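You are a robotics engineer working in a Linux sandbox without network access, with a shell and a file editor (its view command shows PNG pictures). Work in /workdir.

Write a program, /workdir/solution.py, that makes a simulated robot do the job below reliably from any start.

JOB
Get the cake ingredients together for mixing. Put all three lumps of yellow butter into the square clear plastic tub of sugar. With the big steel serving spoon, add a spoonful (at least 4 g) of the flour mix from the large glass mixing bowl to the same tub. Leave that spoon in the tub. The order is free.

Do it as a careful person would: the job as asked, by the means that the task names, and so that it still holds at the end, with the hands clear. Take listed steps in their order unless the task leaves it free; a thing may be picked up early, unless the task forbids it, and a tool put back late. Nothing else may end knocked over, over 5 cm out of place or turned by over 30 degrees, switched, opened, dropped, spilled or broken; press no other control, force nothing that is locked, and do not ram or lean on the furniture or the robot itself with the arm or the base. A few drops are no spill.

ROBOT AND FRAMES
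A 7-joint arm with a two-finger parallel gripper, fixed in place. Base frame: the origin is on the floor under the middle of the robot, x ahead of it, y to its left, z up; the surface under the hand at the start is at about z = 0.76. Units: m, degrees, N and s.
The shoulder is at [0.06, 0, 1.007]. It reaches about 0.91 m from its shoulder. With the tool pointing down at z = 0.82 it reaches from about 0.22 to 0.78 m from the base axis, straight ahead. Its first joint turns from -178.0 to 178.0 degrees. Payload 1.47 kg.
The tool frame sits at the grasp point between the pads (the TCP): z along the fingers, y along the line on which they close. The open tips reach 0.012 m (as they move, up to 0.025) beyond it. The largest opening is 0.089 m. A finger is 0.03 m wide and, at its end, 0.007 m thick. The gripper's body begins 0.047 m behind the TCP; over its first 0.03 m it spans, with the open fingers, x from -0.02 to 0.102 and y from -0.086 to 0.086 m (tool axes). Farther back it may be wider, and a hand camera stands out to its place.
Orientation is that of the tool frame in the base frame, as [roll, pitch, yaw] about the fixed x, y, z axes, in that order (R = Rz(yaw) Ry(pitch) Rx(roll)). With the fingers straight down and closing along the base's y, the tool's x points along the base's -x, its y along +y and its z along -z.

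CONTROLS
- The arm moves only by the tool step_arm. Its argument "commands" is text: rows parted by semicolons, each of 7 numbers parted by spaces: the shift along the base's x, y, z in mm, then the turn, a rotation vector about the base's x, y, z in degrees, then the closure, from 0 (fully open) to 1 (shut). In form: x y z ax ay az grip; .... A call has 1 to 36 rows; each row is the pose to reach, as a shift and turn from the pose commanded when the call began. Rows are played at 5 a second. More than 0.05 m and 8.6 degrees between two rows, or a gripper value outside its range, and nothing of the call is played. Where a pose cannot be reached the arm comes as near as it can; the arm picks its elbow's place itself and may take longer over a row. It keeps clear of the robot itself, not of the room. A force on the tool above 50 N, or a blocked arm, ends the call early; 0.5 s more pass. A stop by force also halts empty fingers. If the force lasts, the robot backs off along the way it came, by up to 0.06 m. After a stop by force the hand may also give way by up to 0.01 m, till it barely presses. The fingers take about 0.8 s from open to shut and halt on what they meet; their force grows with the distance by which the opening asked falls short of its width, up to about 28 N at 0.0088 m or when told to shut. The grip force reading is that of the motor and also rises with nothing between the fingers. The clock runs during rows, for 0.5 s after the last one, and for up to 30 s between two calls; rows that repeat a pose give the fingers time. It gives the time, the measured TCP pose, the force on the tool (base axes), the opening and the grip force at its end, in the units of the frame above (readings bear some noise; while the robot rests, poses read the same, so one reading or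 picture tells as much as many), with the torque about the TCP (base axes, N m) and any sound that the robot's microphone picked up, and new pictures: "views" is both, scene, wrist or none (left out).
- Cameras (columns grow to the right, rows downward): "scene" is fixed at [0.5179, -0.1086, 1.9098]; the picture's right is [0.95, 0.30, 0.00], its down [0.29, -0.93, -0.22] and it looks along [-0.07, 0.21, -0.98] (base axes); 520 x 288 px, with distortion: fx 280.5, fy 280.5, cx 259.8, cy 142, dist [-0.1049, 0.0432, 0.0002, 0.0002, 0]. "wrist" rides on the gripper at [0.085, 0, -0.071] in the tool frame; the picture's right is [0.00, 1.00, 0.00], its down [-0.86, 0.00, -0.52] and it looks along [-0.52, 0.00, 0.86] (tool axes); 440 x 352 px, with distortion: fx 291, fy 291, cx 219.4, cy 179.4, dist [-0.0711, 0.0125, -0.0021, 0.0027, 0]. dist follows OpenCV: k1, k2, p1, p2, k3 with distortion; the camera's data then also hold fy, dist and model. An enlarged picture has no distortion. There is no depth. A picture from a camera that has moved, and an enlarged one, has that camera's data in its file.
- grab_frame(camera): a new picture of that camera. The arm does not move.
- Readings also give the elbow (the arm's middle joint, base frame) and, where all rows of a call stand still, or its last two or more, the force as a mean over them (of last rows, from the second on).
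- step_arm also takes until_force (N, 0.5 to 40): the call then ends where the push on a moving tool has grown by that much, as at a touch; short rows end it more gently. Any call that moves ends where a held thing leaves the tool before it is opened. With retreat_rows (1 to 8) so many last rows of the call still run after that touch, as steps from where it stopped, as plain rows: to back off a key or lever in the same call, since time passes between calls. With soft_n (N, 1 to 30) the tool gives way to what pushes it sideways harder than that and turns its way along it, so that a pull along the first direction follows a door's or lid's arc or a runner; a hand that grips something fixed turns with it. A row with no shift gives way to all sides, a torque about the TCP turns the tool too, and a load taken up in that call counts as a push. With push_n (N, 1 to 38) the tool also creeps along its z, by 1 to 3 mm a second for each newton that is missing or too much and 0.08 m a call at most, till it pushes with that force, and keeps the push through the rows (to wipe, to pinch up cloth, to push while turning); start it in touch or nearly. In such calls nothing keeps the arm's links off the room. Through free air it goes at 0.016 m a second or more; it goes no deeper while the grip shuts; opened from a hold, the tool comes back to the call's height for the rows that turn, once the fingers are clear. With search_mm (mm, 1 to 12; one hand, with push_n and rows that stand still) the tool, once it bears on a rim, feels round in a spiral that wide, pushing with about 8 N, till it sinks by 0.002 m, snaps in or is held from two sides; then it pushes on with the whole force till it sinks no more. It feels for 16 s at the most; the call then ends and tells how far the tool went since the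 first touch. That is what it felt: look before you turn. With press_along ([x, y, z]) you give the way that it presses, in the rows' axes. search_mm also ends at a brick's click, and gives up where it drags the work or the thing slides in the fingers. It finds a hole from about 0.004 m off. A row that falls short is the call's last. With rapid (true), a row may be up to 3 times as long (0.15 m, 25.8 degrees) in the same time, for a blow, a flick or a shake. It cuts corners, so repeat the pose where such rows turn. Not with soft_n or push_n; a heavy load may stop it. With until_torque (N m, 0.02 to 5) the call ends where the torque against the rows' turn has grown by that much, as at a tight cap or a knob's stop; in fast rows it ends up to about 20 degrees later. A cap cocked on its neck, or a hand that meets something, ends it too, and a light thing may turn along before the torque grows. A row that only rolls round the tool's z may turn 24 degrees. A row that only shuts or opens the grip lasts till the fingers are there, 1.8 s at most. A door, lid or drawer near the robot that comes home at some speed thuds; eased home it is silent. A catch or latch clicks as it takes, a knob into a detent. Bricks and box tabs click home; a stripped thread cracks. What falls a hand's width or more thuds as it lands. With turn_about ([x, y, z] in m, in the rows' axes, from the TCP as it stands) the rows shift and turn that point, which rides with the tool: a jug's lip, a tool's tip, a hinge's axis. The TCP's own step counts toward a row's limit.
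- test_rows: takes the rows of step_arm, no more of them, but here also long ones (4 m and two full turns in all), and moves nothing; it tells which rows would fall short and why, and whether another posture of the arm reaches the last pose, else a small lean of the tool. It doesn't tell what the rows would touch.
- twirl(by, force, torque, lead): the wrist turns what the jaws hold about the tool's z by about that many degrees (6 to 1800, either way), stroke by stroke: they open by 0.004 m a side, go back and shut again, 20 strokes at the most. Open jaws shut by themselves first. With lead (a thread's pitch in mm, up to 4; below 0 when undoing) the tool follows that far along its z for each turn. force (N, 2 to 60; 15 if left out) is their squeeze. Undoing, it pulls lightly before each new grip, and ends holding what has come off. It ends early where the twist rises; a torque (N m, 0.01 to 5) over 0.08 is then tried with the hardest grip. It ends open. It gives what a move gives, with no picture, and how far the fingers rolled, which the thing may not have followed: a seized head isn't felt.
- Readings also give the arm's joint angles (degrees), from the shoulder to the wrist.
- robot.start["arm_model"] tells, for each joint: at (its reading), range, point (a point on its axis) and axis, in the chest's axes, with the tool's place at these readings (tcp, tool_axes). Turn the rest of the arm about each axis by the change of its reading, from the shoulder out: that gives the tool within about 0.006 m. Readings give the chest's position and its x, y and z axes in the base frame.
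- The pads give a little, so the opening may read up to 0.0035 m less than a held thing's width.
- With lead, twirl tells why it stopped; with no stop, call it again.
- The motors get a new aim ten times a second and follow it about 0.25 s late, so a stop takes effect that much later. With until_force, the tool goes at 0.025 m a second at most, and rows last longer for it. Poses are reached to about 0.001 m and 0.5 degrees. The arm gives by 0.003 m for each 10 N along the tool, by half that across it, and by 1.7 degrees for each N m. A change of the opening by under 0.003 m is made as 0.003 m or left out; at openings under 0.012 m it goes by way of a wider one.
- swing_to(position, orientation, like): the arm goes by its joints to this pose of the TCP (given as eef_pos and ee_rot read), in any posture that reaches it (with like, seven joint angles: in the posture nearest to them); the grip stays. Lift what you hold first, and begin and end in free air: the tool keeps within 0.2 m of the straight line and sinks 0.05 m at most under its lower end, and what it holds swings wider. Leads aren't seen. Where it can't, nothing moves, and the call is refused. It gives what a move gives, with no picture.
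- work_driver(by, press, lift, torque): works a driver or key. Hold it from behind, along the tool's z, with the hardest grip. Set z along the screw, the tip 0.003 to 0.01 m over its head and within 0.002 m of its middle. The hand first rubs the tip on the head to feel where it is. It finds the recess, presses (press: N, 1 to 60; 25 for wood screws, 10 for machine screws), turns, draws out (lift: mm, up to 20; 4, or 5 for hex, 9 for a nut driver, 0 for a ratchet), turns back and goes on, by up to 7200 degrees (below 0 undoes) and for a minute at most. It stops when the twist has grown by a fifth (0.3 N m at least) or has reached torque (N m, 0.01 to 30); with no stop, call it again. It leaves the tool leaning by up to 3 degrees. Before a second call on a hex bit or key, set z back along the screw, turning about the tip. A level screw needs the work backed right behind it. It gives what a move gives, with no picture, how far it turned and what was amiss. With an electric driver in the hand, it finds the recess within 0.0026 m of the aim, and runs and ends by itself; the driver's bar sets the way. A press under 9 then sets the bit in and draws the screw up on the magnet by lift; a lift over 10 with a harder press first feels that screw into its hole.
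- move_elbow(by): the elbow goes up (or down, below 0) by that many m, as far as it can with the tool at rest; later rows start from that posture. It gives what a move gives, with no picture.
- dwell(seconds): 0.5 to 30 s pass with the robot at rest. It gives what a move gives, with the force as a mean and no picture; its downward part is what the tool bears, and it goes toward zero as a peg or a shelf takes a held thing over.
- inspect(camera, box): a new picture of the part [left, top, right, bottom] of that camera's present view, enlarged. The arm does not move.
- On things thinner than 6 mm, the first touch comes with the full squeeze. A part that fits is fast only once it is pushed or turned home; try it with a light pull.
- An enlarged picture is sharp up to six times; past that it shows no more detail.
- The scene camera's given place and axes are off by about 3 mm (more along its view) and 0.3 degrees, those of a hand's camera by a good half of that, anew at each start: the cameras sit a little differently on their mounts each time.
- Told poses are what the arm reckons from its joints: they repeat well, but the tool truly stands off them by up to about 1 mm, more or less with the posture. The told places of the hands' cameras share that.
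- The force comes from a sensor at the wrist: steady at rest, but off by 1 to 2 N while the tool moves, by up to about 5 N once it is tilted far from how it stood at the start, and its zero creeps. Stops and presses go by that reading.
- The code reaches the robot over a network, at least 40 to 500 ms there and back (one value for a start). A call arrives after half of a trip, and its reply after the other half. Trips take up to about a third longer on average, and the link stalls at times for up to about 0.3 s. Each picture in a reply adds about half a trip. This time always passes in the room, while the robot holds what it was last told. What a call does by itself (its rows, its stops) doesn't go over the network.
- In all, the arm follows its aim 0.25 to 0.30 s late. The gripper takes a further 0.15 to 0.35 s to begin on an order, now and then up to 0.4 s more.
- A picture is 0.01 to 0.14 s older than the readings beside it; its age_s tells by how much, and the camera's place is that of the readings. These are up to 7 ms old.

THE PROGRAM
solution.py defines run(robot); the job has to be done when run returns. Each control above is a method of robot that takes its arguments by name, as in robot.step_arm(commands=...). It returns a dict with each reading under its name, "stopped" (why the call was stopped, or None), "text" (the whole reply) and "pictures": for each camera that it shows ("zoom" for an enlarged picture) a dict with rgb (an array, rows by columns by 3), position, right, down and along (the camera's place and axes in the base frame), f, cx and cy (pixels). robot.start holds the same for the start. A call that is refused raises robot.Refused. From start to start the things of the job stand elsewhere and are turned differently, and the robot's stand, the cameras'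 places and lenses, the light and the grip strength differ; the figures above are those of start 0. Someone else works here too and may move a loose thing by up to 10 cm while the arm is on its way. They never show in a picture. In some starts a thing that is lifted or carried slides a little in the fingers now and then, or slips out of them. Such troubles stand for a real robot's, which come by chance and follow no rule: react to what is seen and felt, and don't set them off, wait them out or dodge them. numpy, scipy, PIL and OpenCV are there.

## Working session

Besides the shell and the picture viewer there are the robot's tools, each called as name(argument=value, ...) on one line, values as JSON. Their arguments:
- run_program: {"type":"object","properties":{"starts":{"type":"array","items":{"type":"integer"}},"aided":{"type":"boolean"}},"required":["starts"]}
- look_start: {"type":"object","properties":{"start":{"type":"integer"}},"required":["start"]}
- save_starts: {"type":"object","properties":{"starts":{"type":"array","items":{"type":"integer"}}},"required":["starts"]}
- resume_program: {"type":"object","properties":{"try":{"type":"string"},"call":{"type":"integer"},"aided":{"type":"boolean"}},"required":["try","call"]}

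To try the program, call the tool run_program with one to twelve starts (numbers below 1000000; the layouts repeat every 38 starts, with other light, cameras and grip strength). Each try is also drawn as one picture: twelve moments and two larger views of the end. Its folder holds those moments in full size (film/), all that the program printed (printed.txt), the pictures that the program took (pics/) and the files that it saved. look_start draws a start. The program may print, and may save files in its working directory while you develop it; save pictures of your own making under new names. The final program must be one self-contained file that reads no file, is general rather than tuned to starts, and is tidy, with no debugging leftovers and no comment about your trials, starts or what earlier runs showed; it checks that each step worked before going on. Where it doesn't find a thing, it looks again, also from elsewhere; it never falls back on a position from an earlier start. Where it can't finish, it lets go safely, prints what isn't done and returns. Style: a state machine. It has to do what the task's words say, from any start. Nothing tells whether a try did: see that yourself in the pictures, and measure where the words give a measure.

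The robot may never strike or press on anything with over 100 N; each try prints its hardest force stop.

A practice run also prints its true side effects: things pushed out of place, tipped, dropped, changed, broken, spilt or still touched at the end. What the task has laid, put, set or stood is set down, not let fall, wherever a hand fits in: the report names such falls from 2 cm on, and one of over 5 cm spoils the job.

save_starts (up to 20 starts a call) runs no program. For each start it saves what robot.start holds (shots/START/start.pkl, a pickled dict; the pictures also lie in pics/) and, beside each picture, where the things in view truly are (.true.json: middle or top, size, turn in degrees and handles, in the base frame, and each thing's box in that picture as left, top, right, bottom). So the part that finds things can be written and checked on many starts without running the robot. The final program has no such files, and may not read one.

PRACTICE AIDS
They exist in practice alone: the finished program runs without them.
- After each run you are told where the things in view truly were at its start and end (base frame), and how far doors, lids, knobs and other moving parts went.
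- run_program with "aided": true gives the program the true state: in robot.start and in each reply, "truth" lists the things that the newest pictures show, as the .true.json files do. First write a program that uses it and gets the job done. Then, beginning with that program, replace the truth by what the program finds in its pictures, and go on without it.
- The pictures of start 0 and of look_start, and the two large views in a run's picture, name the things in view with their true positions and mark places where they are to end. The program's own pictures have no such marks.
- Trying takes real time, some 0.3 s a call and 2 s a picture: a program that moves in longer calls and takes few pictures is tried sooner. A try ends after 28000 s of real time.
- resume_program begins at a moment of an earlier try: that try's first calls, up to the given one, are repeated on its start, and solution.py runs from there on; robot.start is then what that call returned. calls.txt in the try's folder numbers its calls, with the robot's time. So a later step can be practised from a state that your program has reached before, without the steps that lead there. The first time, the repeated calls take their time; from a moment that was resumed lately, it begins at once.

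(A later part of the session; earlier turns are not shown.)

View /workdir/tmp/m.png

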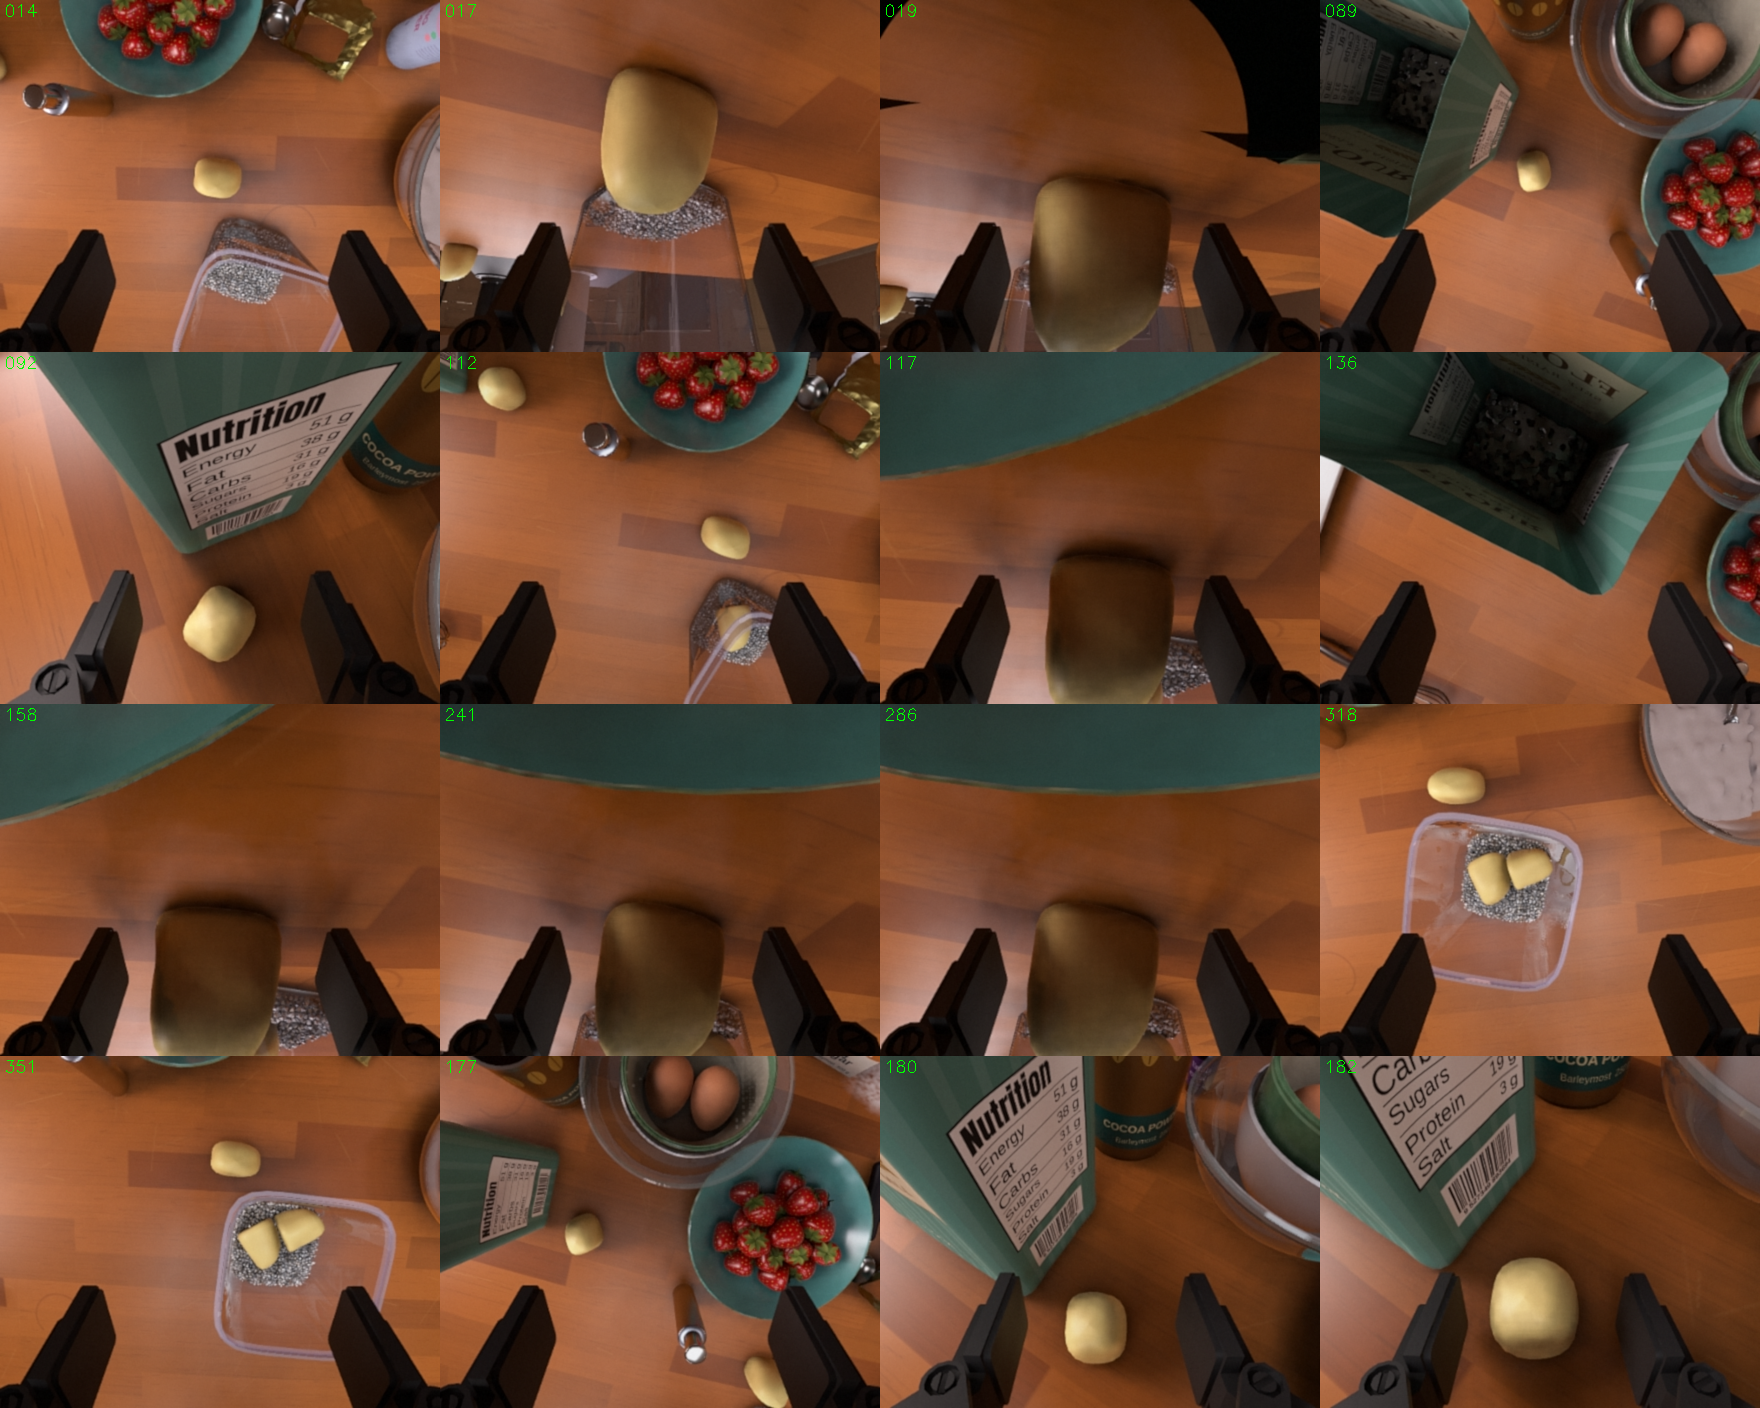

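```bash
cd /workdir; wc -l src/*.py; cat src/a_base.py src/b_arm.py
```

```text
  324 src/a_base.py
  242 src/b_arm.py
  156 src/c_view.py
  301 src/d_find.py
  225 src/e_plan.py
  415 src/f_job.py
 1663 total
"""Put three lumps of butter, a spoonful of flour and the serving spoon into the tub of sugar.

The job is a state machine (class Job):

    for each lump:  survey > size_up_lump > grip_lump > carry_lump > release_lump
    then:           survey > size_up_spoon > grip_spoon > scoop > level_spoon > carry_spoon > pour
                    > leave_spoon > check
    when needed:    search, refill, recover, give_up

Lengths are in m and angles in degrees, in the base frame.
"""

import itertools
from dataclasses import dataclass, replace

import cv2
import numpy as np
from scipy import ndimage
from scipy.optimize import least_squares, minimize
from scipy.spatial import KDTree
from scipy.spatial.transform import Rotation

TABLE = 0.76
UP = np.array([0.0, 0.0, 1.0])
TRAVEL = TABLE + 0.23  # height of the TCP at which a held lump clears the tub and the spoon
FREE_AIR = TABLE + 0.36  # height of the TCP at which the arm may swing into another posture
REACH = 0.98  # nothing farther from the base axis can be picked up
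LUMPS = 3

TUB_RIM = TABLE + 0.142
SUGAR = TABLE + 0.02
BOWL_RIM = TABLE + 0.106
BOWL_RADIUS = 0.107
FLOUR = TABLE + 0.05

OPENING = 0.0888
JAW_ROOM = 0.024  # how much wider than a lump the jaws stand as they go round it
RELEASE_ROOM = 0.011  # how much they open to let go of it
SPOON_GAP = 0.03  # their opening round the spoon's handle
TOUCH, EMPTY, SLACK, FIRM, IDEAL, CRUSHING = 0.45, 0.8, 3.6, 5.2, 8.8, 12.5  # squeezes on butter, in N
BUTTER_STIFFNESS = 1750.0  # N of squeeze for each m by which the jaws are asked to close

CARRY = TUB_RIM + 0.055  # height at which the spoon's head is carried
LEVEL = 2.0  # tilt at which the spoon carries flour over the table
SCOOPED = 5.0  # its tilt as it comes out of the flour
SETTLE = 22.0  # tilt at which loose flour drops off over the bowl
STEEP = 24.0  # tilt beyond which the rest is not safe over the table
SPILLING = 40.0  # tilt beyond which too little of it may be left

ARM_RADIUS = 0.06  # of the wrist and the forearm
CAMERA_ON_TOOL = np.array([0.085, 0.0, -0.071])
CAMERA_PITCH = 31.0  # the wrist camera looks this far back from the tool's z
WOOD = (0.7, 0.44, 0.29)  # the table's colour in white light


class Trouble(Exception):
    """A step did not work; the job looks again and goes on from what it sees."""


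# ---------------------------------------------------------------- geometry


def wrap(angle, period=360.0):
    return (angle + period / 2) % period - period / 2


def toward(heading, rise=0.0):
    """Unit vector(s) with this heading and this angle above the horizontal."""
    heading, rise = np.broadcast_arrays(np.radians(heading), np.radians(rise))
    return np.stack([np.cos(rise) * np.cos(heading), np.cos(rise) * np.sin(heading), np.sin(rise)], -1)


def bearing(vector):
    return float(np.degrees(np.arctan2(vector[1], vector[0])))


def level_gap(a, b):
    return float(np.hypot(a[0] - b[0], a[1] - b[1]))


def at_height(point, z):
    return np.array([point[0], point[1], z])


def normalised(vectors):
    return vectors / np.linalg.norm(vectors, axis=-1, keepdims=True)


def grid(*axes):
    return np.array(list(itertools.product(*axes)), float)


@dataclass
class Pose:
    """A tool pose with level jaws: the camera is on the heading's side, and the fingers lean that way."""

    p: np.ndarray
    heading: float
    lean: float = 0.0

    @property
    def axes(self):
        x, z = toward(self.heading, self.lean), toward(self.heading, self.lean - 90)
        return np.column_stack([x, np.cross(z, x), z])

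    def to_base(self, points):
        return self.p + points @ self.axes.T

    def to_tool(self, points):
        return (points - self.p) @ self.axes

    def shifted(self, shift):
        return replace(self, p=self.p + shift)

    def backed(self, distance):
        return self.shifted(-distance * self.axes[:, 2])

    def is_like(self, other):
        turn = np.hypot(wrap(self.heading - other.heading), self.lean - other.lean)
        return bool(level_gap(self.p, other.p) < 0.015 and turn < 20)

    @classmethod
    def of(cls, position, axes):
        heading = wrap(bearing(axes[:, 1]) + 90)
        return cls(position, heading, float(np.degrees(np.arctan2(axes[:, 2] @ toward(heading), -axes[2, 2]))))

    @classmethod
    def holding(cls, on_tool, place, heading, lean):
        """The pose that brings a point which rides on the tool to this place."""
        return cls(place - cls(np.zeros(3), heading, lean).to_base(on_tool), heading, lean)

    @classmethod
    def viewing(cls, target, distance, heading, lean):
        """The pose from which the wrist camera has the target in the middle of its picture."""
        camera = target - distance * toward(heading, lean - CAMERA_PITCH - 90)
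        return cls.holding(CAMERA_ON_TOOL, camera, heading, lean)


def finger_reach(gap):
    """How far the fingertips stand out beyond the TCP."""
    return 0.026 - 0.0135 * (gap / OPENING) ** 3


def finger_points(gap):
    """Points on the fingers and their linkage, in tool axes."""
    half, tip = gap / 2, finger_reach(gap)
    knuckle = np.array([0.055 + 0.35 * gap, -0.037 - 3.4 * gap**2])
    link = np.vstack([np.linspace([half + 0.016, tip - 0.04], knuckle, 8), np.linspace(knuckle, [0.052, -0.08], 4)])
    side = np.vstack([
        grid((-0.016, 0, 0.016), [half + 0.007], tip - np.linspace(0, 0.037, 5)),
        grid((-0.009, 0.009), [half + 0.013], tip - np.linspace(0.008, 0.04, 4)),
        [(x, y, z) for x in (-0.007, 0.007) for y, z in link],
    ])
    return np.vstack([side, side * [1, -1, 1]])


def hand_points(gap):
    """Points on the whole hand: fingers, body, connector box and camera."""
    return np.vstack([
        finger_points(gap),
        grid((-0.021, 0.021), np.linspace(-0.052, 0.052, 11), [-0.045]),
        grid((-0.027, 0.027), np.linspace(-0.052, 0.052, 5), [-0.075]),
        grid((-0.038, 0.038), (-0.045, 0, 0.045), (-0.12, -0.16)),
        grid((-0.057, -0.035), (-0.022, 0, 0.022), (-0.078, -0.118)),
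        grid((0.05, 0.074), (-0.015, 0, 0.015), [-0.074]),
        grid([0.1], (-0.015, 0, 0.015), [-0.06]),
        grid([0.114], (-0.015, 0, 0.015), [-0.085]),
    ])


def wrist_points():
    """Where the middle of the wrist may be: it stands off the tool's z, on whichever side the arm chooses."""
    return 0.076 * toward(np.arange(0, 360, 30)) + [0, 0, -0.247]


# ---------------------------------------------------------------- the things


@dataclass
class Lump:
    """A lump of butter as a rounded block (a superellipsoid) that stands on the table."""

    centre: np.ndarray
    yaw: float = 0.0
    half: tuple = (0.021, 0.021, 0.024)

    POWER = 2.8

    @property
    def axes(self):
        return np.column_stack([toward(self.yaw), toward(self.yaw + 90), UP])

    def extent(self, directions):
        """How far it reaches from its centre along each direction."""
        dual = self.POWER / (self.POWER - 1)
        return (np.abs(directions @ self.axes * self.half) ** dual).sum(-1) ** (1 / dual)

    def slant(self, direction):
        """Angle between a direction and the line through the two points that flat jaws touch along it."""
        local = direction @ self.axes * self.half
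        touch = self.axes @ (self.half * np.sign(local) * np.abs(local) ** (1 / (self.POWER - 1)))
        return float(np.degrees(np.arccos(min(normalised(touch) @ direction, 1.0))))

    def surface(self):
        rays = toward(*grid(range(0, 360, 30), range(-90, 91, 30)).T)
        rays /= ((np.abs(rays) ** self.POWER).sum(-1) ** (1 / self.POWER))[:, None]
        return self.centre + (rays * self.half) @ self.axes.T


@dataclass
class Tub:
    """The tapered tub with rounded corners; its centre is given at the height of the rim."""

    centre: np.ndarray
    yaw: float

    @staticmethod
    def outline(yaw, half):
        """Points round a square with the rim's rounded corners, from its middle."""
        angles = np.radians(np.arange(2.5, 360, 5))
        power = 4.75
        radii = half / (np.abs(np.cos(angles)) ** power + np.abs(np.sin(angles)) ** power) ** (1 / power)
        return radii[:, None] * toward(yaw + np.degrees(angles))

    def outside_wall(self, points):
        """Level distance from the inner face of the wall, below zero within the tub."""
        local = np.abs((points - self.centre) @ np.column_stack([toward(self.yaw), toward(self.yaw + 90)]))
        half = np.interp(points[..., 2], (SUGAR, TUB_RIM), (0.047, 0.055))
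        corner = np.interp(points[..., 2], (SUGAR, TUB_RIM), (0.018, 0.024))
        beyond = local - (half - corner)[..., None]
        return np.linalg.norm(np.maximum(beyond, 0), axis=-1) + np.minimum(beyond.max(-1), 0) - corner

    def clearance(self, points):
        level = np.abs(self.outside_wall(points) - 0.0045) - 0.0045
        above = points[..., 2] - TUB_RIM
        return np.where(above > 0, np.hypot(np.maximum(level, 0), above), np.maximum(level, above))

    def corners(self):
        return [wrap(self.yaw + 45 + 90 * k) for k in range(4)]

    def corner_near(self, heading):
        return heading + wrap(self.yaw + 45 - heading, 90)

    def spot(self, heading, distance, z):
        return at_height(self.centre + distance * toward(heading), z)


@dataclass
class Spoon:
    """The serving spoon; heading and tilt are those of the way from its head to the end of its handle."""

    centre: np.ndarray
    heading: float
    tilt: float

    TIP, HEAD, END = -0.1225, -0.087, 0.1255
    STATIONS = (-0.1225, -0.087, -0.045, -0.02, 0.002, 0.024, 0.044, 0.064, 0.084, 0.104, 0.117, 0.1255)
    HALF_WIDTH = (0.006, 0.02, 0.0028, 0.0028, 0.0033, 0.004, 0.005, 0.0062, 0.0075, 0.0082, 0.0078, 0.003)
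    ARCH = (0.001, -0.001, 0.003, 0.0058, 0.0065, 0.0058, 0.0035, 0.0005, -0.0022, -0.004, -0.0042, -0.0042)

    @property
    def axes(self):
        along, up = toward(self.heading, self.tilt), toward(self.heading, self.tilt + 90)
        return np.column_stack([along, np.cross(up, along), up])

    @classmethod
    def resting(cls, middle, radius, floor, heading, offset, station):
        """In a vessel: its tip is at the height of the floor, and this station is on the rim round the middle,
        with the handle so far to the left of it."""
        rim = middle + 0.003 * UP + offset * toward(heading + 90) + np.sqrt(radius**2 - offset**2) * toward(heading)
        length, _, arch = cls.local(station) - cls.local(cls.TIP)
        tilt = np.degrees(np.arcsin(min((rim[2] - floor) / length, 1.0)) - np.arctan2(arch, length))
        return cls(rim - cls(np.zeros(3), heading, tilt).point(station), heading, tilt)

    @classmethod
    def half_width(cls, station):
        return np.interp(station, cls.STATIONS, cls.HALF_WIDTH)

    @classmethod
    def local(cls, station, across=0.0):
        station, across = np.broadcast_arrays(station, across)
        return np.stack([station, across, np.interp(station, cls.STATIONS, cls.ARCH)], -1)

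    def point(self, station, across=0.0):
        return self.centre + self.local(station, across) @ self.axes.T


@dataclass
class SpoonHold:
    """How the spoon sits in the fingers: by how much it is steeper than the tool leans.

    The handle tapers, so it is held by the front edges of the pads, and there it swivels when it slides.
    """

    pitch: float

    STATION = 0.016
    PIVOT = np.array([0.018, 0.0, 0.006])

    def spoon(self, pose):
        spoon = Spoon(np.zeros(3), pose.heading, pose.lean + self.pitch)
        return replace(spoon, centre=pose.to_base(self.PIVOT) - spoon.point(self.STATION))

    def pose(self, station, place, heading, tilt):
        """The tool pose that brings a station of the spoon to this place, with this heading and tilt."""
        pose = Pose(np.zeros(3), heading, tilt - self.pitch)
        return pose.shifted(place - self.spoon(pose).point(station))

    def steepest(self, poses):
        """The greatest tilt that the spoon has in these poses."""
        return max(pose.lean for pose in poses) + self.pitch

    def outline(self):
        """Points on the spoon, in tool axes."""
        pose, stations = Pose(np.zeros(3), 0.0), np.arange(Spoon.TIP, Spoon.END, 0.005)
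        points = self.spoon(pose).point(stations, np.outer([-1, 0, 1], Spoon.half_width(stations)))
        return pose.to_tool(points.reshape(-1, 3))


def bowl_clearance(bowl, points):
    level = np.linalg.norm((points - bowl)[..., :2], axis=-1) - BOWL_RADIUS
    return np.hypot(np.maximum(level, 0), np.maximum(points[..., 2] - BOWL_RIM, 0))


# ---------------------------------------------------------------- the arm


class Kinematics:
    """The arm's model, used to tell which poses are in comfortable reach."""

    STRETCHED = 34.0  # least angle of the elbow that leaves some reach in hand

    def __init__(self, start):
        model, chest = start["arm_model"], np.array(start["chest axes"])
        self.points = np.array(start["chest position"]) + np.array(model["point"]) @ chest
        self.axes = normalised(np.array(model["axis"]) @ chest)
        self.at = np.array(model["at"])
        self.tcp = np.array(start["eef_pos"])
        self.tool = Rotation.from_euler("xyz", start["ee_rot"], degrees=True).as_matrix()
        self.low, self.high = (np.array(model["range"]) + [12, -12]).T
        self.low[3] = self.STRETCHED
        self.shoulder = self.points[0]

    def azimuth(self, point):
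        return bearing(point - self.shoulder)

    def forward(self, angles):
        """The TCP, the tool's axes, and the point and the axis of each joint."""
        turn, shift, points, axes = np.eye(3), np.zeros(3), [], []
        steps = Rotation.from_rotvec(self.axes * np.radians(angles - self.at)[:, None]).as_matrix()
        for point, axis, step in zip(self.points, self.axes, steps):
            points.append(turn @ point + shift)
            axes.append(turn @ axis)
            shift, turn = shift + turn @ (point - step @ point), turn @ step
        return turn @ self.tcp + shift, turn @ self.tool, np.array(points), np.array(axes)

    def solve(self, pose):
        """Joint angles for the pose with the elbow up, or None."""
        azimuth, goal = self.azimuth(pose.p), pose.axes
        angles = np.clip([azimuth, 25, 0, 90, 0, 60, wrap(azimuth - pose.heading)], self.low, self.high)
        for _ in range(40):
            tcp, tool, points, axes = self.forward(angles)
            error = np.r_[pose.p - tcp, 0.2 * Rotation.from_matrix(goal @ tool.T).as_rotvec()]
            if np.linalg.norm(error) < 0.001:
                return angles
            jacobian = np.hstack([np.cross(axes, tcp - points), 0.2 * axes]).T
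            free = np.array([1, 1, 0.1, 1, 1, 1, 1.0])
            step = free * (jacobian.T @ np.linalg.solve(jacobian * free @ jacobian.T + 2e-4 * np.eye(6), error))
            step = np.degrees(step)
            angles = np.clip(angles + step * min(1.0, 25 / np.abs(step).max()), self.low, self.high)
        return None

    def reaches(self, *poses):
        return all(self.solve(pose) is not None for pose in poses)

    def forearm(self, pose):
        """Points from the elbow to the wrist, for a pose that is in reach."""
        points = self.forward(self.solve(pose))[2]
        return np.linspace(points[3], points[5], 20)

    def raised(self, pose, z):
        """The pose at this height or above, drawn in toward the shoulder as far as the reach demands."""
        high = replace(pose, p=at_height(pose.p, max(z, pose.p[2])))
        for inward in np.arange(0, 0.2, 0.015):
            drawn = high.shifted(-inward * toward(self.azimuth(pose.p)))
            if self.reaches(drawn):
                return drawn
        return high

    def hidden(self, angles, eye, targets):
        """Which of the targets the arm hides from an eye."""
        tcp, tool, points, _ = self.forward(angles)
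        chain = [points[0] - 0.27 * UP, points[0], points[2], points[3], points[5], points[6], tcp - 0.06 * tool[:, 2]]
        radii = (0.075, 0.09, 0.075, 0.085, 0.06, 0.052)
        balls = np.vstack([np.linspace(a, b, 10) for a, b in zip(chain, chain[1:])]) - eye
        rays = normalised(targets - eye)
        off_ray = (balls**2).sum(-1) - (rays @ balls.T) ** 2
        return (off_ray < np.repeat(radii, 10) ** 2).any(-1)


def closure(gap):
    return min(max(1 - gap / OPENING, 0.0), 1.0)


class Arm:
    """Moves the tool along smooth paths and keeps the newest readings."""

    ROW_TIME = 0.2
    MOST_ROWS = 36
    LEAST_STEP = 0.0032  # of the jaws

    def __init__(self, robot):
        self.robot = robot
        self.model = Kinematics(robot.start)
        self.asked = OPENING
        self.reading = robot.start
        self.aim = self.measured()

    def measured(self):
        turn = Rotation.from_euler("xyz", self.reading["ee_rot"], degrees=True)
        return np.array(self.reading["eef_pos"], float), turn.as_matrix()

    @property
    def pose(self):
        return Pose.of(*self.aim)

    @property
    def angles(self):
        return np.array(self.reading["joint angles"])

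    @property
    def gap(self):
        return self.reading["finger_gap"]

    @property
    def squeeze(self):
        return self.reading["grasp_force"]

    @property
    def leant(self):
        """Whether a link of the arm touched something in the last move."""
        return "leant on" in self.reading["text"]

    @property
    def flipped(self):
        """Whether the wrist has turned over, to the side where it cannot bend far enough to point the tool down."""
        return abs(self.angles[4]) > 90 and self.angles[5] < 0

    def look(self, camera):
        return View(self.robot.grab_frame(camera=camera)["pictures"][camera])

    def enlarge(self, camera, view, target, radius):
        """An enlarged picture of what lies within the radius of the target, or None if it is out of view."""
        half = radius * view.f / np.linalg.norm(target - view.eye)
        middle = view.project(target)
        if not view.contains(middle):
            return None
        box = np.clip([middle - half, middle + half], 0, view.size).round().astype(int).ravel().tolist()
        return View(self.robot.inspect(camera=camera, box=box)["pictures"]["zoom"])

    def play(self, rows, **options):
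        """Run rows of (position, axes); returns whether the last one was reached."""
        position, axes = self.aim
        steps = [(*(1000 * (p - position)), *Rotation.from_matrix(r @ axes.T).as_rotvec(degrees=True)) for p, r in rows]
        text = "; ".join(" ".join(f"{value:.3f}" for value in (*step, closure(self.asked))) for step in steps)
        self.reading = self.robot.step_arm(commands=text, **options)
        position, axes = self.measured()
        miss = np.linalg.norm(position - rows[-1][0])
        twist = np.degrees(Rotation.from_matrix(axes @ rows[-1][1].T).magnitude())
        arrived = not self.reading["stopped"] and miss < 0.004 and twist < 2
        self.aim = rows[-1] if arrived else (position, axes)
        if "left the tool" in (self.reading["stopped"] or ""):
            raise Trouble("the held thing slipped")
        return arrived

    def rows_along(self, poses, speed, turn_rate):
        """Rows that follow straight legs between the poses, starting and ending gently."""
        knots = np.array([[*pose.p, pose.heading, pose.lean] for pose in [self.pose, *poses]])
        knots[:, 3] = np.unwrap(knots[:, 3], period=360)
        legs = np.diff(knots, axis=0)
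        spans = np.maximum(np.linalg.norm(legs[:, :3], axis=1) / speed, np.hypot(legs[:, 3], legs[:, 4]) / turn_rate)
        clock = np.r_[0, np.cumsum(spans + 1e-6)]
        count = int(np.ceil(clock[-1] / self.ROW_TIME)) + 2
        pace = np.minimum(np.minimum(np.arange(1, count + 1), np.arange(count, 0, -1)), 3)
        times = clock[-1] * np.cumsum(pace) / pace.sum()
        values = np.column_stack([np.interp(times, clock, column) for column in knots.T])
        return [(row[:3], Pose(row[:3], *row[3:]).axes) for row in values]

    def move(self, *poses, speed=0.2, turn_rate=38.0):
        rows = self.rows_along(poses, speed, turn_rate)
        rows.append(rows[-1])
        for first in range(0, len(rows), self.MOST_ROWS):
            if not self.play(rows[first:first + self.MOST_ROWS]):
                raise Trouble(f"the arm did not reach its pose ({self.reading['stopped'] or 'it fell short'})")

    def feel(self, pose, force):
        """Move slowly to the pose; returns False if a touch ended the move first."""
        return self.play(self.rows_along([pose], 0.04, 20.0)[:self.MOST_ROWS], until_force=force)

    def travel(self, pose, height=TRAVEL, **pace):
        """Go up, round the shoulder to above the pose, and down to it; the wrist turns the way that it has room."""
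        if self.flipped:
            self.move(self.model.raised(self.pose, FREE_AIR), **pace)
            self.restore_posture()
        polar = []
        for end, turned in ((self.pose, -self.angles[6]), (pose, 0.0)):
            end = self.model.raised(end, height)
            azimuth = self.model.azimuth(end.p)
            polar.append([azimuth, level_gap(end.p, self.model.shoulder), end.p[2],
                          turned + wrap(end.heading - azimuth - turned), end.lean])
        arc = [Pose(at_height(self.model.shoulder + radius * toward(azimuth), z), azimuth + turn, lean)
               for azimuth, radius, z, turn, lean in np.linspace(*polar, 9)]
        self.move(*(self.model.raised(one, TABLE) for one in arc), pose, **pace)

    def rise(self, height):
        """Go straight up by this much, or by as much of it as is in reach."""
        for pose in (self.pose.shifted(share * height * UP) for share in (1, 0.6, 0.3)):
            if self.model.reaches(pose):
                return self.move(pose, speed=0.08)

    def restore_posture(self):
        """In free air, swing back an elbow that has drifted aside or a flipped wrist; the tool ends where it was."""
        angles = self.model.solve(self.pose)
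        if (abs(self.angles[2]) > 20 or self.flipped) and angles is not None:
            turn = Rotation.from_matrix(self.aim[1]).as_euler("xyz", degrees=True)
            self.reading = self.robot.swing_to(
                position=self.aim[0].tolist(), orientation=turn.tolist(), like=angles.tolist())
            self.aim = self.measured()

    def rest(self, seconds):
        self.reading = self.robot.dwell(seconds=seconds)

    def ask_gap(self, gap):
        """Have the jaws go to this opening along with the next move."""
        self.asked = float(np.clip(gap, 0, OPENING))

    def set_gap(self, *gaps):
        """Take the jaws to these openings, one after the other, with the arm at rest."""
        self.ask_gap(gaps[-1])
        self.reading = self.robot.step_arm(commands="; ".join(f"0 0 0 0 0 0 {closure(gap):.4f}" for gap in gaps))
        if self.reading["stopped"]:
            self.aim = self.measured()

    def close_gently(self, width):
        """Close on a soft thing that is no wider than this, until the jaws hold it firmly without crushing it.

        The jaws make no small step, and they hunt between a light touch and a firm hold. So each new opening is
        reached in one stride from where they stand clear: finely spaced ones up to the touch, then the hold.
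        """
        self.set_gap(width)
        clear = width + self.LEAST_STEP
        for _ in range(90):
            if FIRM <= self.squeeze <= CRUSHING:
                return
            if self.asked < 0.022:
                break
            if self.squeeze < TOUCH:
                clear, gap = self.asked + self.LEAST_STEP, self.asked - 0.0005
            else:
                gap = self.asked - (IDEAL - self.squeeze) / BUTTER_STIFFNESS
            self.set_gap(clear, gap)
            if self.reading["stopped"]:
                self.set_gap(gap)
        raise Trouble("the fingers found nothing to hold")
```

```bash
cd /workdir; cat src/f_job.py
```

```text
# ---------------------------------------------------------------- the job


class Job:
    """The state machine. Each state is a method that does one step, checks it and returns the next state."""

    MOST_TROUBLES = 16
    MOST_MISSES = 6  # at one place of a lump
    MOST_REFILLS = 3

    def __init__(self, robot):
        self.robot = robot
        self.arm = Arm(robot)
        self.model = self.arm.model
        self.scene = View(robot.start["pictures"]["scene"])
        self.work = self.model.azimuth(self.scene.at_level(self.scene.size / 2, TABLE))
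        self.tub = self.bowl = self.spoon = self.lump = self.target = self.grip = None
        self.held = None  # points on the lump in the fingers, in tool axes
        self.hold = None  # how the spoon sits in the fingers
        self.butter = np.zeros((0, 3))
        self.missed = []  # places where a lump could not be taken, once for each time
        self.blocked = []  # poses round a lump that the hand did not get to
        self.troubles = self.refills = self.lumps_in = self.lumps_lost = 0
        self.slipped = False  # a lump has left the fingers, and it may have fallen into the tub
        self.fallen_in = 0  # lumps that seem to have done so; they count only once the table is seen to be clear
        self.spoon_left = False  # the spoon was let go of within the tub
        self.flour_in = self.spoon_in = False

    def run(self):
        state = self.survey
        while state:
            try:
                state = state()
            except (Trouble, self.robot.Refused) as trouble:
                print(f"{state.__name__}: {trouble}")
                self.troubles += 1
                if self.troubles < self.MOST_TROUBLES:
                    state = self.recover
                else:
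                    state = self.give_up if self.troubles == self.MOST_TROUBLES else None
        self.report()

    def report(self):
        undone = [f"{LUMPS - self.lumps_in} of the lumps of butter"] * (self.lumps_in < LUMPS)
        undone += ["a spoonful of flour"] * (not self.flour_in) + ["the spoon"] * (not self.spoon_in)
        if undone:
            print(f"Not done. Not known to be in the tub: {', '.join(undone)}.")
        else:
            print("Done: the butter, a spoonful of flour and the spoon are in the tub.")

    # -------- looking round

    @property
    def wants_lump(self):
        return self.held is None and self.hold is None and self.lumps_in + self.lumps_lost < LUMPS

    def misses(self, place):
        return sum(level_gap(place, other) < 0.03 for other in self.missed)

    def park(self, side):
        """Take the hand so far round from the work, out of the scene camera's way."""
        azimuth = float(np.clip(self.work + side * (1 if self.work > -30 else -1), -130, 110))
        place = at_height(self.model.shoulder + 0.42 * toward(azimuth), TABLE + 0.34)
        self.arm.travel(Pose(place, azimuth, 10), TRAVEL + 0.04)
        self.arm.restore_posture()

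    def take_stock(self, camera):
        """Note where a new picture shows the tub, the bowl and the next lump; returns the next state, if known."""
        view = self.arm.look(camera)
        if camera == "scene":
            self.scene = view
        lumps, tubs, bowls = likely_places(
            view, lambda place: camera == "scene" and self.model.hidden(self.arm.angles, view.eye, place))

        def closer(places, radius):
            views = (self.arm.enlarge(camera, view, place, radius) if camera == "scene" else view for place in places)
            return ((place, near) for place, near in zip(places, views) if near is not None)

        for place, near in closer(([self.tub.centre] if self.tub else []) + tubs[:7], 0.15):
            if tub := find_tub(near, place, 0.11):
                butter = butter_in(near, tub)
                if self.slipped and len(butter) > len(self.butter) + 18:
                    self.fallen_in += 1
                self.tub, self.butter, self.slipped = tub, butter, False
                break
        for place, near in closer(bowls[:7] if self.bowl is None else [], 0.18):
            bowl, score = find_bowl(near, place, 0.06)
            if score + find_spoon(near, bowl)[1] > 0.9:
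                self.bowl = bowl
                break
        lumps = [place for place in lumps if self.wants_lump and self.target is None
                 and self.misses(place) < self.MOST_MISSES
                 and (self.tub is None or self.tub.outside_wall(place) > 0.015)]
        for place, near in closer(sorted(lumps[:5], key=self.misses), 0.07):
            if any(level_gap(one.centre, place) < 0.03 for one in find_lumps(near)):
                self.target = place
                break
        return self.next_step()

    def next_step(self):
        if self.tub is None:
            return None
        if self.held is not None:
            return self.carry_lump
        if self.wants_lump:
            return None if self.target is None else self.size_up_lump
        if self.spoon_left:
            return self.check
        return None if self.bowl is None else self.size_up_spoon

    def survey(self):
        """With the arm aside, look over the table with the scene camera."""
        self.target = None
        self.park(-80)
        return self.take_stock("scene") or self.search

    def search(self):
        """Look again with the arm on the other side, then with the wrist camera behind the tub and all round."""
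        self.park(80)
        if state := self.take_stock("scene"):
            return state
        places = [self.tub.spot(bearing(self.tub.centre - self.scene.eye), 0.1, TABLE)] if self.tub else []
        for radius, turns in ((0.72, (60, 30, 0, -30, -60)), (0.42, (-50, 0, 50))):
            places += [at_height(self.model.shoulder + radius * toward(self.work + turn), TABLE) for turn in turns]
        if self.held is None:
            self.arm.ask_gap(OPENING)
        for place in places:
            self.arm.travel(plan_overlook(self.model, place, 0.45), TRAVEL + 0.08)
            if state := self.take_stock("wrist"):
                return state
        if self.tub and self.wants_lump:
            print("search: no more butter that can be taken is to be seen on the table")
            self.lumps_in = min(self.lumps_in + self.fallen_in, LUMPS)
            self.lumps_lost = LUMPS - self.lumps_in
            return self.survey
        print(f"search: the {'bowl with the spoon' if self.tub else 'tub'} is not to be seen")
        return self.give_up

    # -------- the butter

    def size_up_lump(self):
        """Look at the lump and at what stands round it, after a miss from another side, and choose the grip."""
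        azimuth = self.model.azimuth(self.target)
        aside = (0.0, 0.08, -0.08)[self.misses(self.target) % 3] * toward(azimuth + 90)
        above = plan_overlook(self.model, self.target + aside, 0.32)
        roomy = azimuth + (190 if level_gap(self.target, self.model.shoulder) > 0.4 else 10)
        self.arm.ask_gap(OPENING)
        self.arm.travel(above.shifted(0.035 * toward(roomy)))
        self.arm.restore_posture()
        views = [self.arm.look("wrist")]
        for pose in (above.shifted(0.035 * toward(roomy - 90)), above):
            self.arm.move(pose)
            views.append(self.arm.look("wrist"))
        self.tub = find_tub(views[-1], self.tub.centre, 0.02) or self.tub
        near = [one for one in find_lumps(views[-1])
                if level_gap(one.centre, self.target) < 0.13 and self.tub.outside_wall(one.centre) > 0.01]
        if not near:
            raise Trouble("no lump lies where one was expected")
        self.lump = min(near, key=lambda one: level_gap(one.centre, self.target)).lump()
        self.target = self.lump.centre
        self.grip = plan_lump_grip(self.model, self.lump, [self.scene, views[-1]], find_relief(views, above, self.lump),
                                   self.tub, self.bowl, self.blocked)
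        return self.grip_lump

    def grip_lump(self):
        """Lower the open jaws round the lump, seeing that it is still there, and close them gently."""
        grip = self.grip
        self.arm.ask_gap(grip.width + JAW_ROOM)
        self.blocked.append(grip.pose)
        self.arm.travel(grip.entry)
        there = shows_butter(self.arm.look("wrist"), self.lump)
        if there and (not self.arm.feel(grip.pose, 3.0) or self.arm.leant):
            self.arm.move(grip.entry, speed=0.06)
            raise Trouble("something was in the way as the fingers went round the lump")
        self.blocked.pop()
        if not (there and shows_butter(self.arm.look("wrist"), self.lump)):
            self.arm.move(grip.entry, speed=0.06)
            raise Trouble("the lump is no longer where it was seen")
        self.arm.close_gently(grip.width + 0.007)
        self.held = grip.pose.to_tool(self.lump.surface())
        self.arm.move(grip.pose.shifted(0.008 * UP), speed=0.03)
        self.keep_lump()
        self.arm.move(grip.entry, speed=0.08)
        return self.carry_lump

    def keep_lump(self):
        """Make sure that the lump is still in the fingers, and take up any slack."""
        if self.arm.squeeze < EMPTY:
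            raise Trouble("the lump has left the fingers")
        if self.arm.squeeze < SLACK:
            self.arm.set_gap(self.arm.asked - Arm.LEAST_STEP)

    def release_pose(self, headings):
        spoon_heading = plan_heading(self.model, SpoonHold(8.0), self.bowl, self.tub, self.butter)
        return plan_release(self.model, self.tub, headings, self.held, self.arm.gap, self.butter, spoon_heading)

    def carry_lump(self):
        """Bring the lump over the tub and find the tub from close by."""
        self.keep_lump()
        self.arm.travel(self.model.raised(self.release_pose(self.tub.corners()), TRAVEL))
        self.keep_lump()
        self.tub = find_tub(self.arm.look("wrist"), self.tub.centre, 0.12)
        return self.release_lump if self.tub else self.survey

    def release_lump(self):
        """Lower the lump into the tub as far as the hand fits, let go, and see that it lies there."""
        release = self.release_pose([self.tub.corner_near(self.arm.pose.heading)])
        above = replace(release, p=at_height(release.p, TUB_RIM + 0.05))
        self.arm.travel(above, TUB_RIM + 0.06)
        self.arm.feel(release, 2.5)
        if self.arm.pose.to_base(self.held)[:, 2].min() > TUB_RIM - 0.012:
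            raise Trouble("the lump met something before it was in the tub")
        self.arm.set_gap(self.arm.gap + RELEASE_ROOM)
        self.held = None
        self.arm.move(above, self.model.raised(above, TRAVEL), speed=0.08)
        if not len(butter_in(self.arm.look("wrist"), self.tub)):
            raise Trouble("no butter shows in the tub")
        self.lumps_in += 1
        return self.survey

    # -------- the flour and the spoon

    def size_up_spoon(self):
        """Look down on the bowl and find the spoon in it."""
        self.arm.ask_gap(OPENING)
        for distance, inward in ((0.3, -0.02), (0.36, 0.04)):
            place = self.bowl - inward * toward(self.model.azimuth(self.bowl))
            self.arm.travel(plan_overlook(self.model, place, distance))
            self.arm.restore_posture()
            view = self.arm.look("wrist")
            bowl, rim_score = find_bowl(view, self.bowl, 0.12)
            self.spoon, score = find_spoon(view, bowl)
            if rim_score > 0.25 and score > 0.42:
                self.bowl = bowl
                return self.grip_spoon
        self.bowl = None
        raise Trouble("the spoon is not to be seen in the bowl")

    def grip_spoon(self):
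        """Take the handle by its edges, near the spoon's middle."""
        hold, pose = plan_spoon_grip(self.model, self.spoon)
        self.arm.ask_gap(SPOON_GAP)
        self.arm.travel(pose.backed(0.05))
        if not self.arm.feel(pose, 3.0):
            raise Trouble("the fingers met something on their way round the handle")
        self.arm.set_gap(0.0)
        self.keep_spoon()
        self.hold = hold
        return self.scoop

    def keep_spoon(self):
        if not 0.004 < self.arm.gap < 0.018:
            raise Trouble("the handle is not in the fingers")

    def shows_flour(self, view, **strictness):
        """Whether a wrist picture shows flour on the spoon; if so, note how the spoon sits in the fingers now."""
        self.keep_spoon()
        hold = find_load(view, Pose.of(*self.arm.measured()), self.hold, **strictness)
        self.hold = hold or self.hold
        return hold is not None

    def well_filled(self, poses):
        """Whether there is flour on the spoon, and it has not been tilted too far in these poses."""
        return self.shows_flour(self.arm.look("wrist")) and self.hold.steepest(poses) < SPILLING

    def scoop(self):
        """Draw the buried head up through the flour, so that it comes out heaped."""
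        dig = plan_dig(self.model, self.hold, self.arm.pose)
        self.arm.move(*dig, speed=0.025, turn_rate=12)
        return self.level_spoon if self.well_filled(dig[-1:]) else self.refill

    def level_spoon(self):
        """Over the bowl, let loose flour drop off, turn the spoon the way that it will pour, and level it."""
        hold = self.hold
        heading = plan_heading(self.model, hold, self.bowl, self.tub, self.butter)
        if heading is None:
            return self.refill
        carry = plan_carry(self.model, hold, over_bowl(self.model, self.bowl), self.tub, heading)
        if hold.steepest(carry) > STEEP and self.refills < self.MOST_REFILLS - 1:
            return self.refill
        settle = np.clip(hold.steepest(carry) + 10, SETTLE, SPILLING - 6)
        turn = plan_turn(self.model, hold, self.arm.pose, self.bowl, heading, settle)
        self.arm.move(*turn, carry[0], speed=0.08, turn_rate=30)
        if not self.well_filled(turn):
            return self.refill
        return self.level_spoon if self.hold.pitch > hold.pitch + 4 else self.carry_spoon

    def carry_spoon(self):
        """Carry the spoon straight to the tub, and look at both from there."""
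        spoon = self.hold.spoon(self.arm.pose)
        self.arm.move(*plan_carry(self.model, self.hold, spoon.point(Spoon.HEAD), self.tub, spoon.heading), speed=0.1)
        view = self.arm.look("wrist")
        if not self.shows_flour(view, least=0.38):
            raise Trouble("the flour is no longer on the spoon")
        outline = self.hold.outline()
        screens = (finger_points(self.arm.gap), outline[outline[:, 0] > 0])
        tub = find_tub(view, self.tub.centre, 0.12, [self.arm.pose.to_base(points) for points in screens])
        if tub is None:
            raise Trouble("the tub is not under the spoon")
        self.tub = tub
        return self.pour

    def pour(self):
        """Tip the flour off within the tub, and once more if it clings."""
        spoon = self.hold.spoon(self.arm.pose)
        heading = self.tub.corner_near(spoon.heading)
        above = plan_carry(self.model, self.hold, spoon.point(Spoon.HEAD), self.tub, heading)[-1]
        tipping = plan_pour(self.model, self.hold, self.tub, heading)
        for poses, turn_rate in (([above, *tipping], 18), (tipping[-2:], 40)):
            self.arm.move(*poses, speed=0.04, turn_rate=turn_rate)
            self.arm.rest(1.0)
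            self.keep_spoon()
            self.flour_in = find_load(self.arm.look("wrist"), self.arm.pose, self.hold) is None
            if self.flour_in:
                break
        return self.leave_spoon

    @property
    def head_in_tub(self):
        return self.tub.outside_wall(self.hold.spoon(self.arm.pose).point(Spoon.HEAD)) < 0

    def let_go_of_spoon(self):
        self.arm.set_gap(SPOON_GAP)
        self.spoon_left = self.head_in_tub
        self.spoon, self.hold = self.hold.spoon(self.arm.pose), None
        self.arm.move(self.arm.pose.backed(0.03).shifted(0.02 * UP), speed=0.06)
        self.arm.rise(0.09)

    def put_spoon_back(self, heading):
        """Push the spoon deep into the flour, with its handle this way, and lean it on the bowl's rim."""
        *above, deep, leaning = plan_plunge(self.model, self.hold, self.bowl, heading)
        turn = plan_turn(self.model, self.hold, self.arm.pose, self.bowl, heading)
        self.arm.move(*turn, *above, speed=0.08, turn_rate=30)
        if not self.arm.feel(deep, 4.0):
            self.arm.rise(0.01)
            self.arm.feel(replace(leaning, p=at_height(leaning.p, self.arm.pose.p[2] - 0.01)), 4.0)
        self.arm.feel(leaning, 4.0)
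        self.let_go_of_spoon()

    def refill(self):
        """Stand the spoon in a fresh part of the flour, to take it anew."""
        self.refills += 1
        if self.refills > self.MOST_REFILLS:
            print("refill: no spoonful of flour could be brought to the tub")
            return self.give_up
        azimuth = self.model.azimuth(self.bowl)
        away = -np.sign(wrap(bearing(self.tub.centre - self.bowl) - azimuth))
        self.put_spoon_back(azimuth + away * (80 if self.refills % 2 else 10))
        return self.size_up_spoon

    def leave_spoon(self):
        """Stand the spoon's tip on what is in the tub, lean the handle toward the rim and let go."""
        rest = plan_spoon_rest(self.model, self.tub, self.hold, self.arm.pose.heading)
        self.arm.move(rest.shifted(0.065 * UP), speed=0.04, turn_rate=18)
        self.arm.feel(rest, 1.5)
        self.arm.feel(plan_spoon_lean(self.tub, self.hold, self.arm.pose), 1.5)
        self.let_go_of_spoon()
        return self.check

    def check(self):
        """With the hand clear, see that the spoon has stayed in the tub."""
        self.arm.ask_gap(OPENING)
        for distance, sideways in ((0.32, 0.0), (0.36, 0.06), (0.36, -0.06)):
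            place = self.tub.spot(self.model.azimuth(self.tub.centre) + 90, sideways, TUB_RIM)
            self.arm.travel(plan_overlook(self.model, place, distance), TRAVEL + 0.08)
            self.spoon_in = shows_handle(self.arm.look("wrist"), self.tub, self.spoon.heading)
            if self.spoon_in:
                break
        return None

    # -------- when a step has failed

    def recover(self):
        """Go on from what the fingers hold now."""
        self.arm.rest(1.0)
        if self.hold is not None and self.arm.gap > 0.004:
            if self.flour_in:
                return self.leave_spoon
            if self.hold.spoon(self.arm.pose).point(Spoon.TIP)[2] < TUB_RIM + 0.01:
                self.arm.rise(0.07)
            self.arm.move(*plan_turn(self.model, self.hold, self.arm.pose, self.bowl, self.arm.pose.heading), speed=0.1)
            self.take_stock("scene")
            return self.level_spoon
        if self.hold is not None and self.head_in_tub:
            self.let_go_of_spoon()
            return self.check
        if self.held is not None and self.arm.squeeze > EMPTY:
            return self.carry_lump if self.tub else self.survey
        if self.target is not None:
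            self.missed.append(self.target)
        self.slipped = self.held is not None
        self.held = self.hold = None
        self.arm.set_gap(max(self.arm.gap + RELEASE_ROOM, SPOON_GAP))
        if self.arm.pose.p[2] < TRAVEL:
            self.arm.rise(0.07)
        return self.survey

    def give_up(self):
        """Put back whatever is held, and take the hand clear."""
        if self.held is not None:
            self.arm.travel(self.grip.entry)
            self.arm.feel(self.grip.pose, 2.5)
        elif self.hold is not None:
            self.put_spoon_back(self.model.azimuth(self.bowl))
        self.arm.set_gap(max(self.arm.gap + RELEASE_ROOM, SPOON_GAP))
        self.held = self.hold = None
        self.arm.rise(0.07)
        self.park(-80)
        return None


def run(robot):
    Job(robot).run()
```

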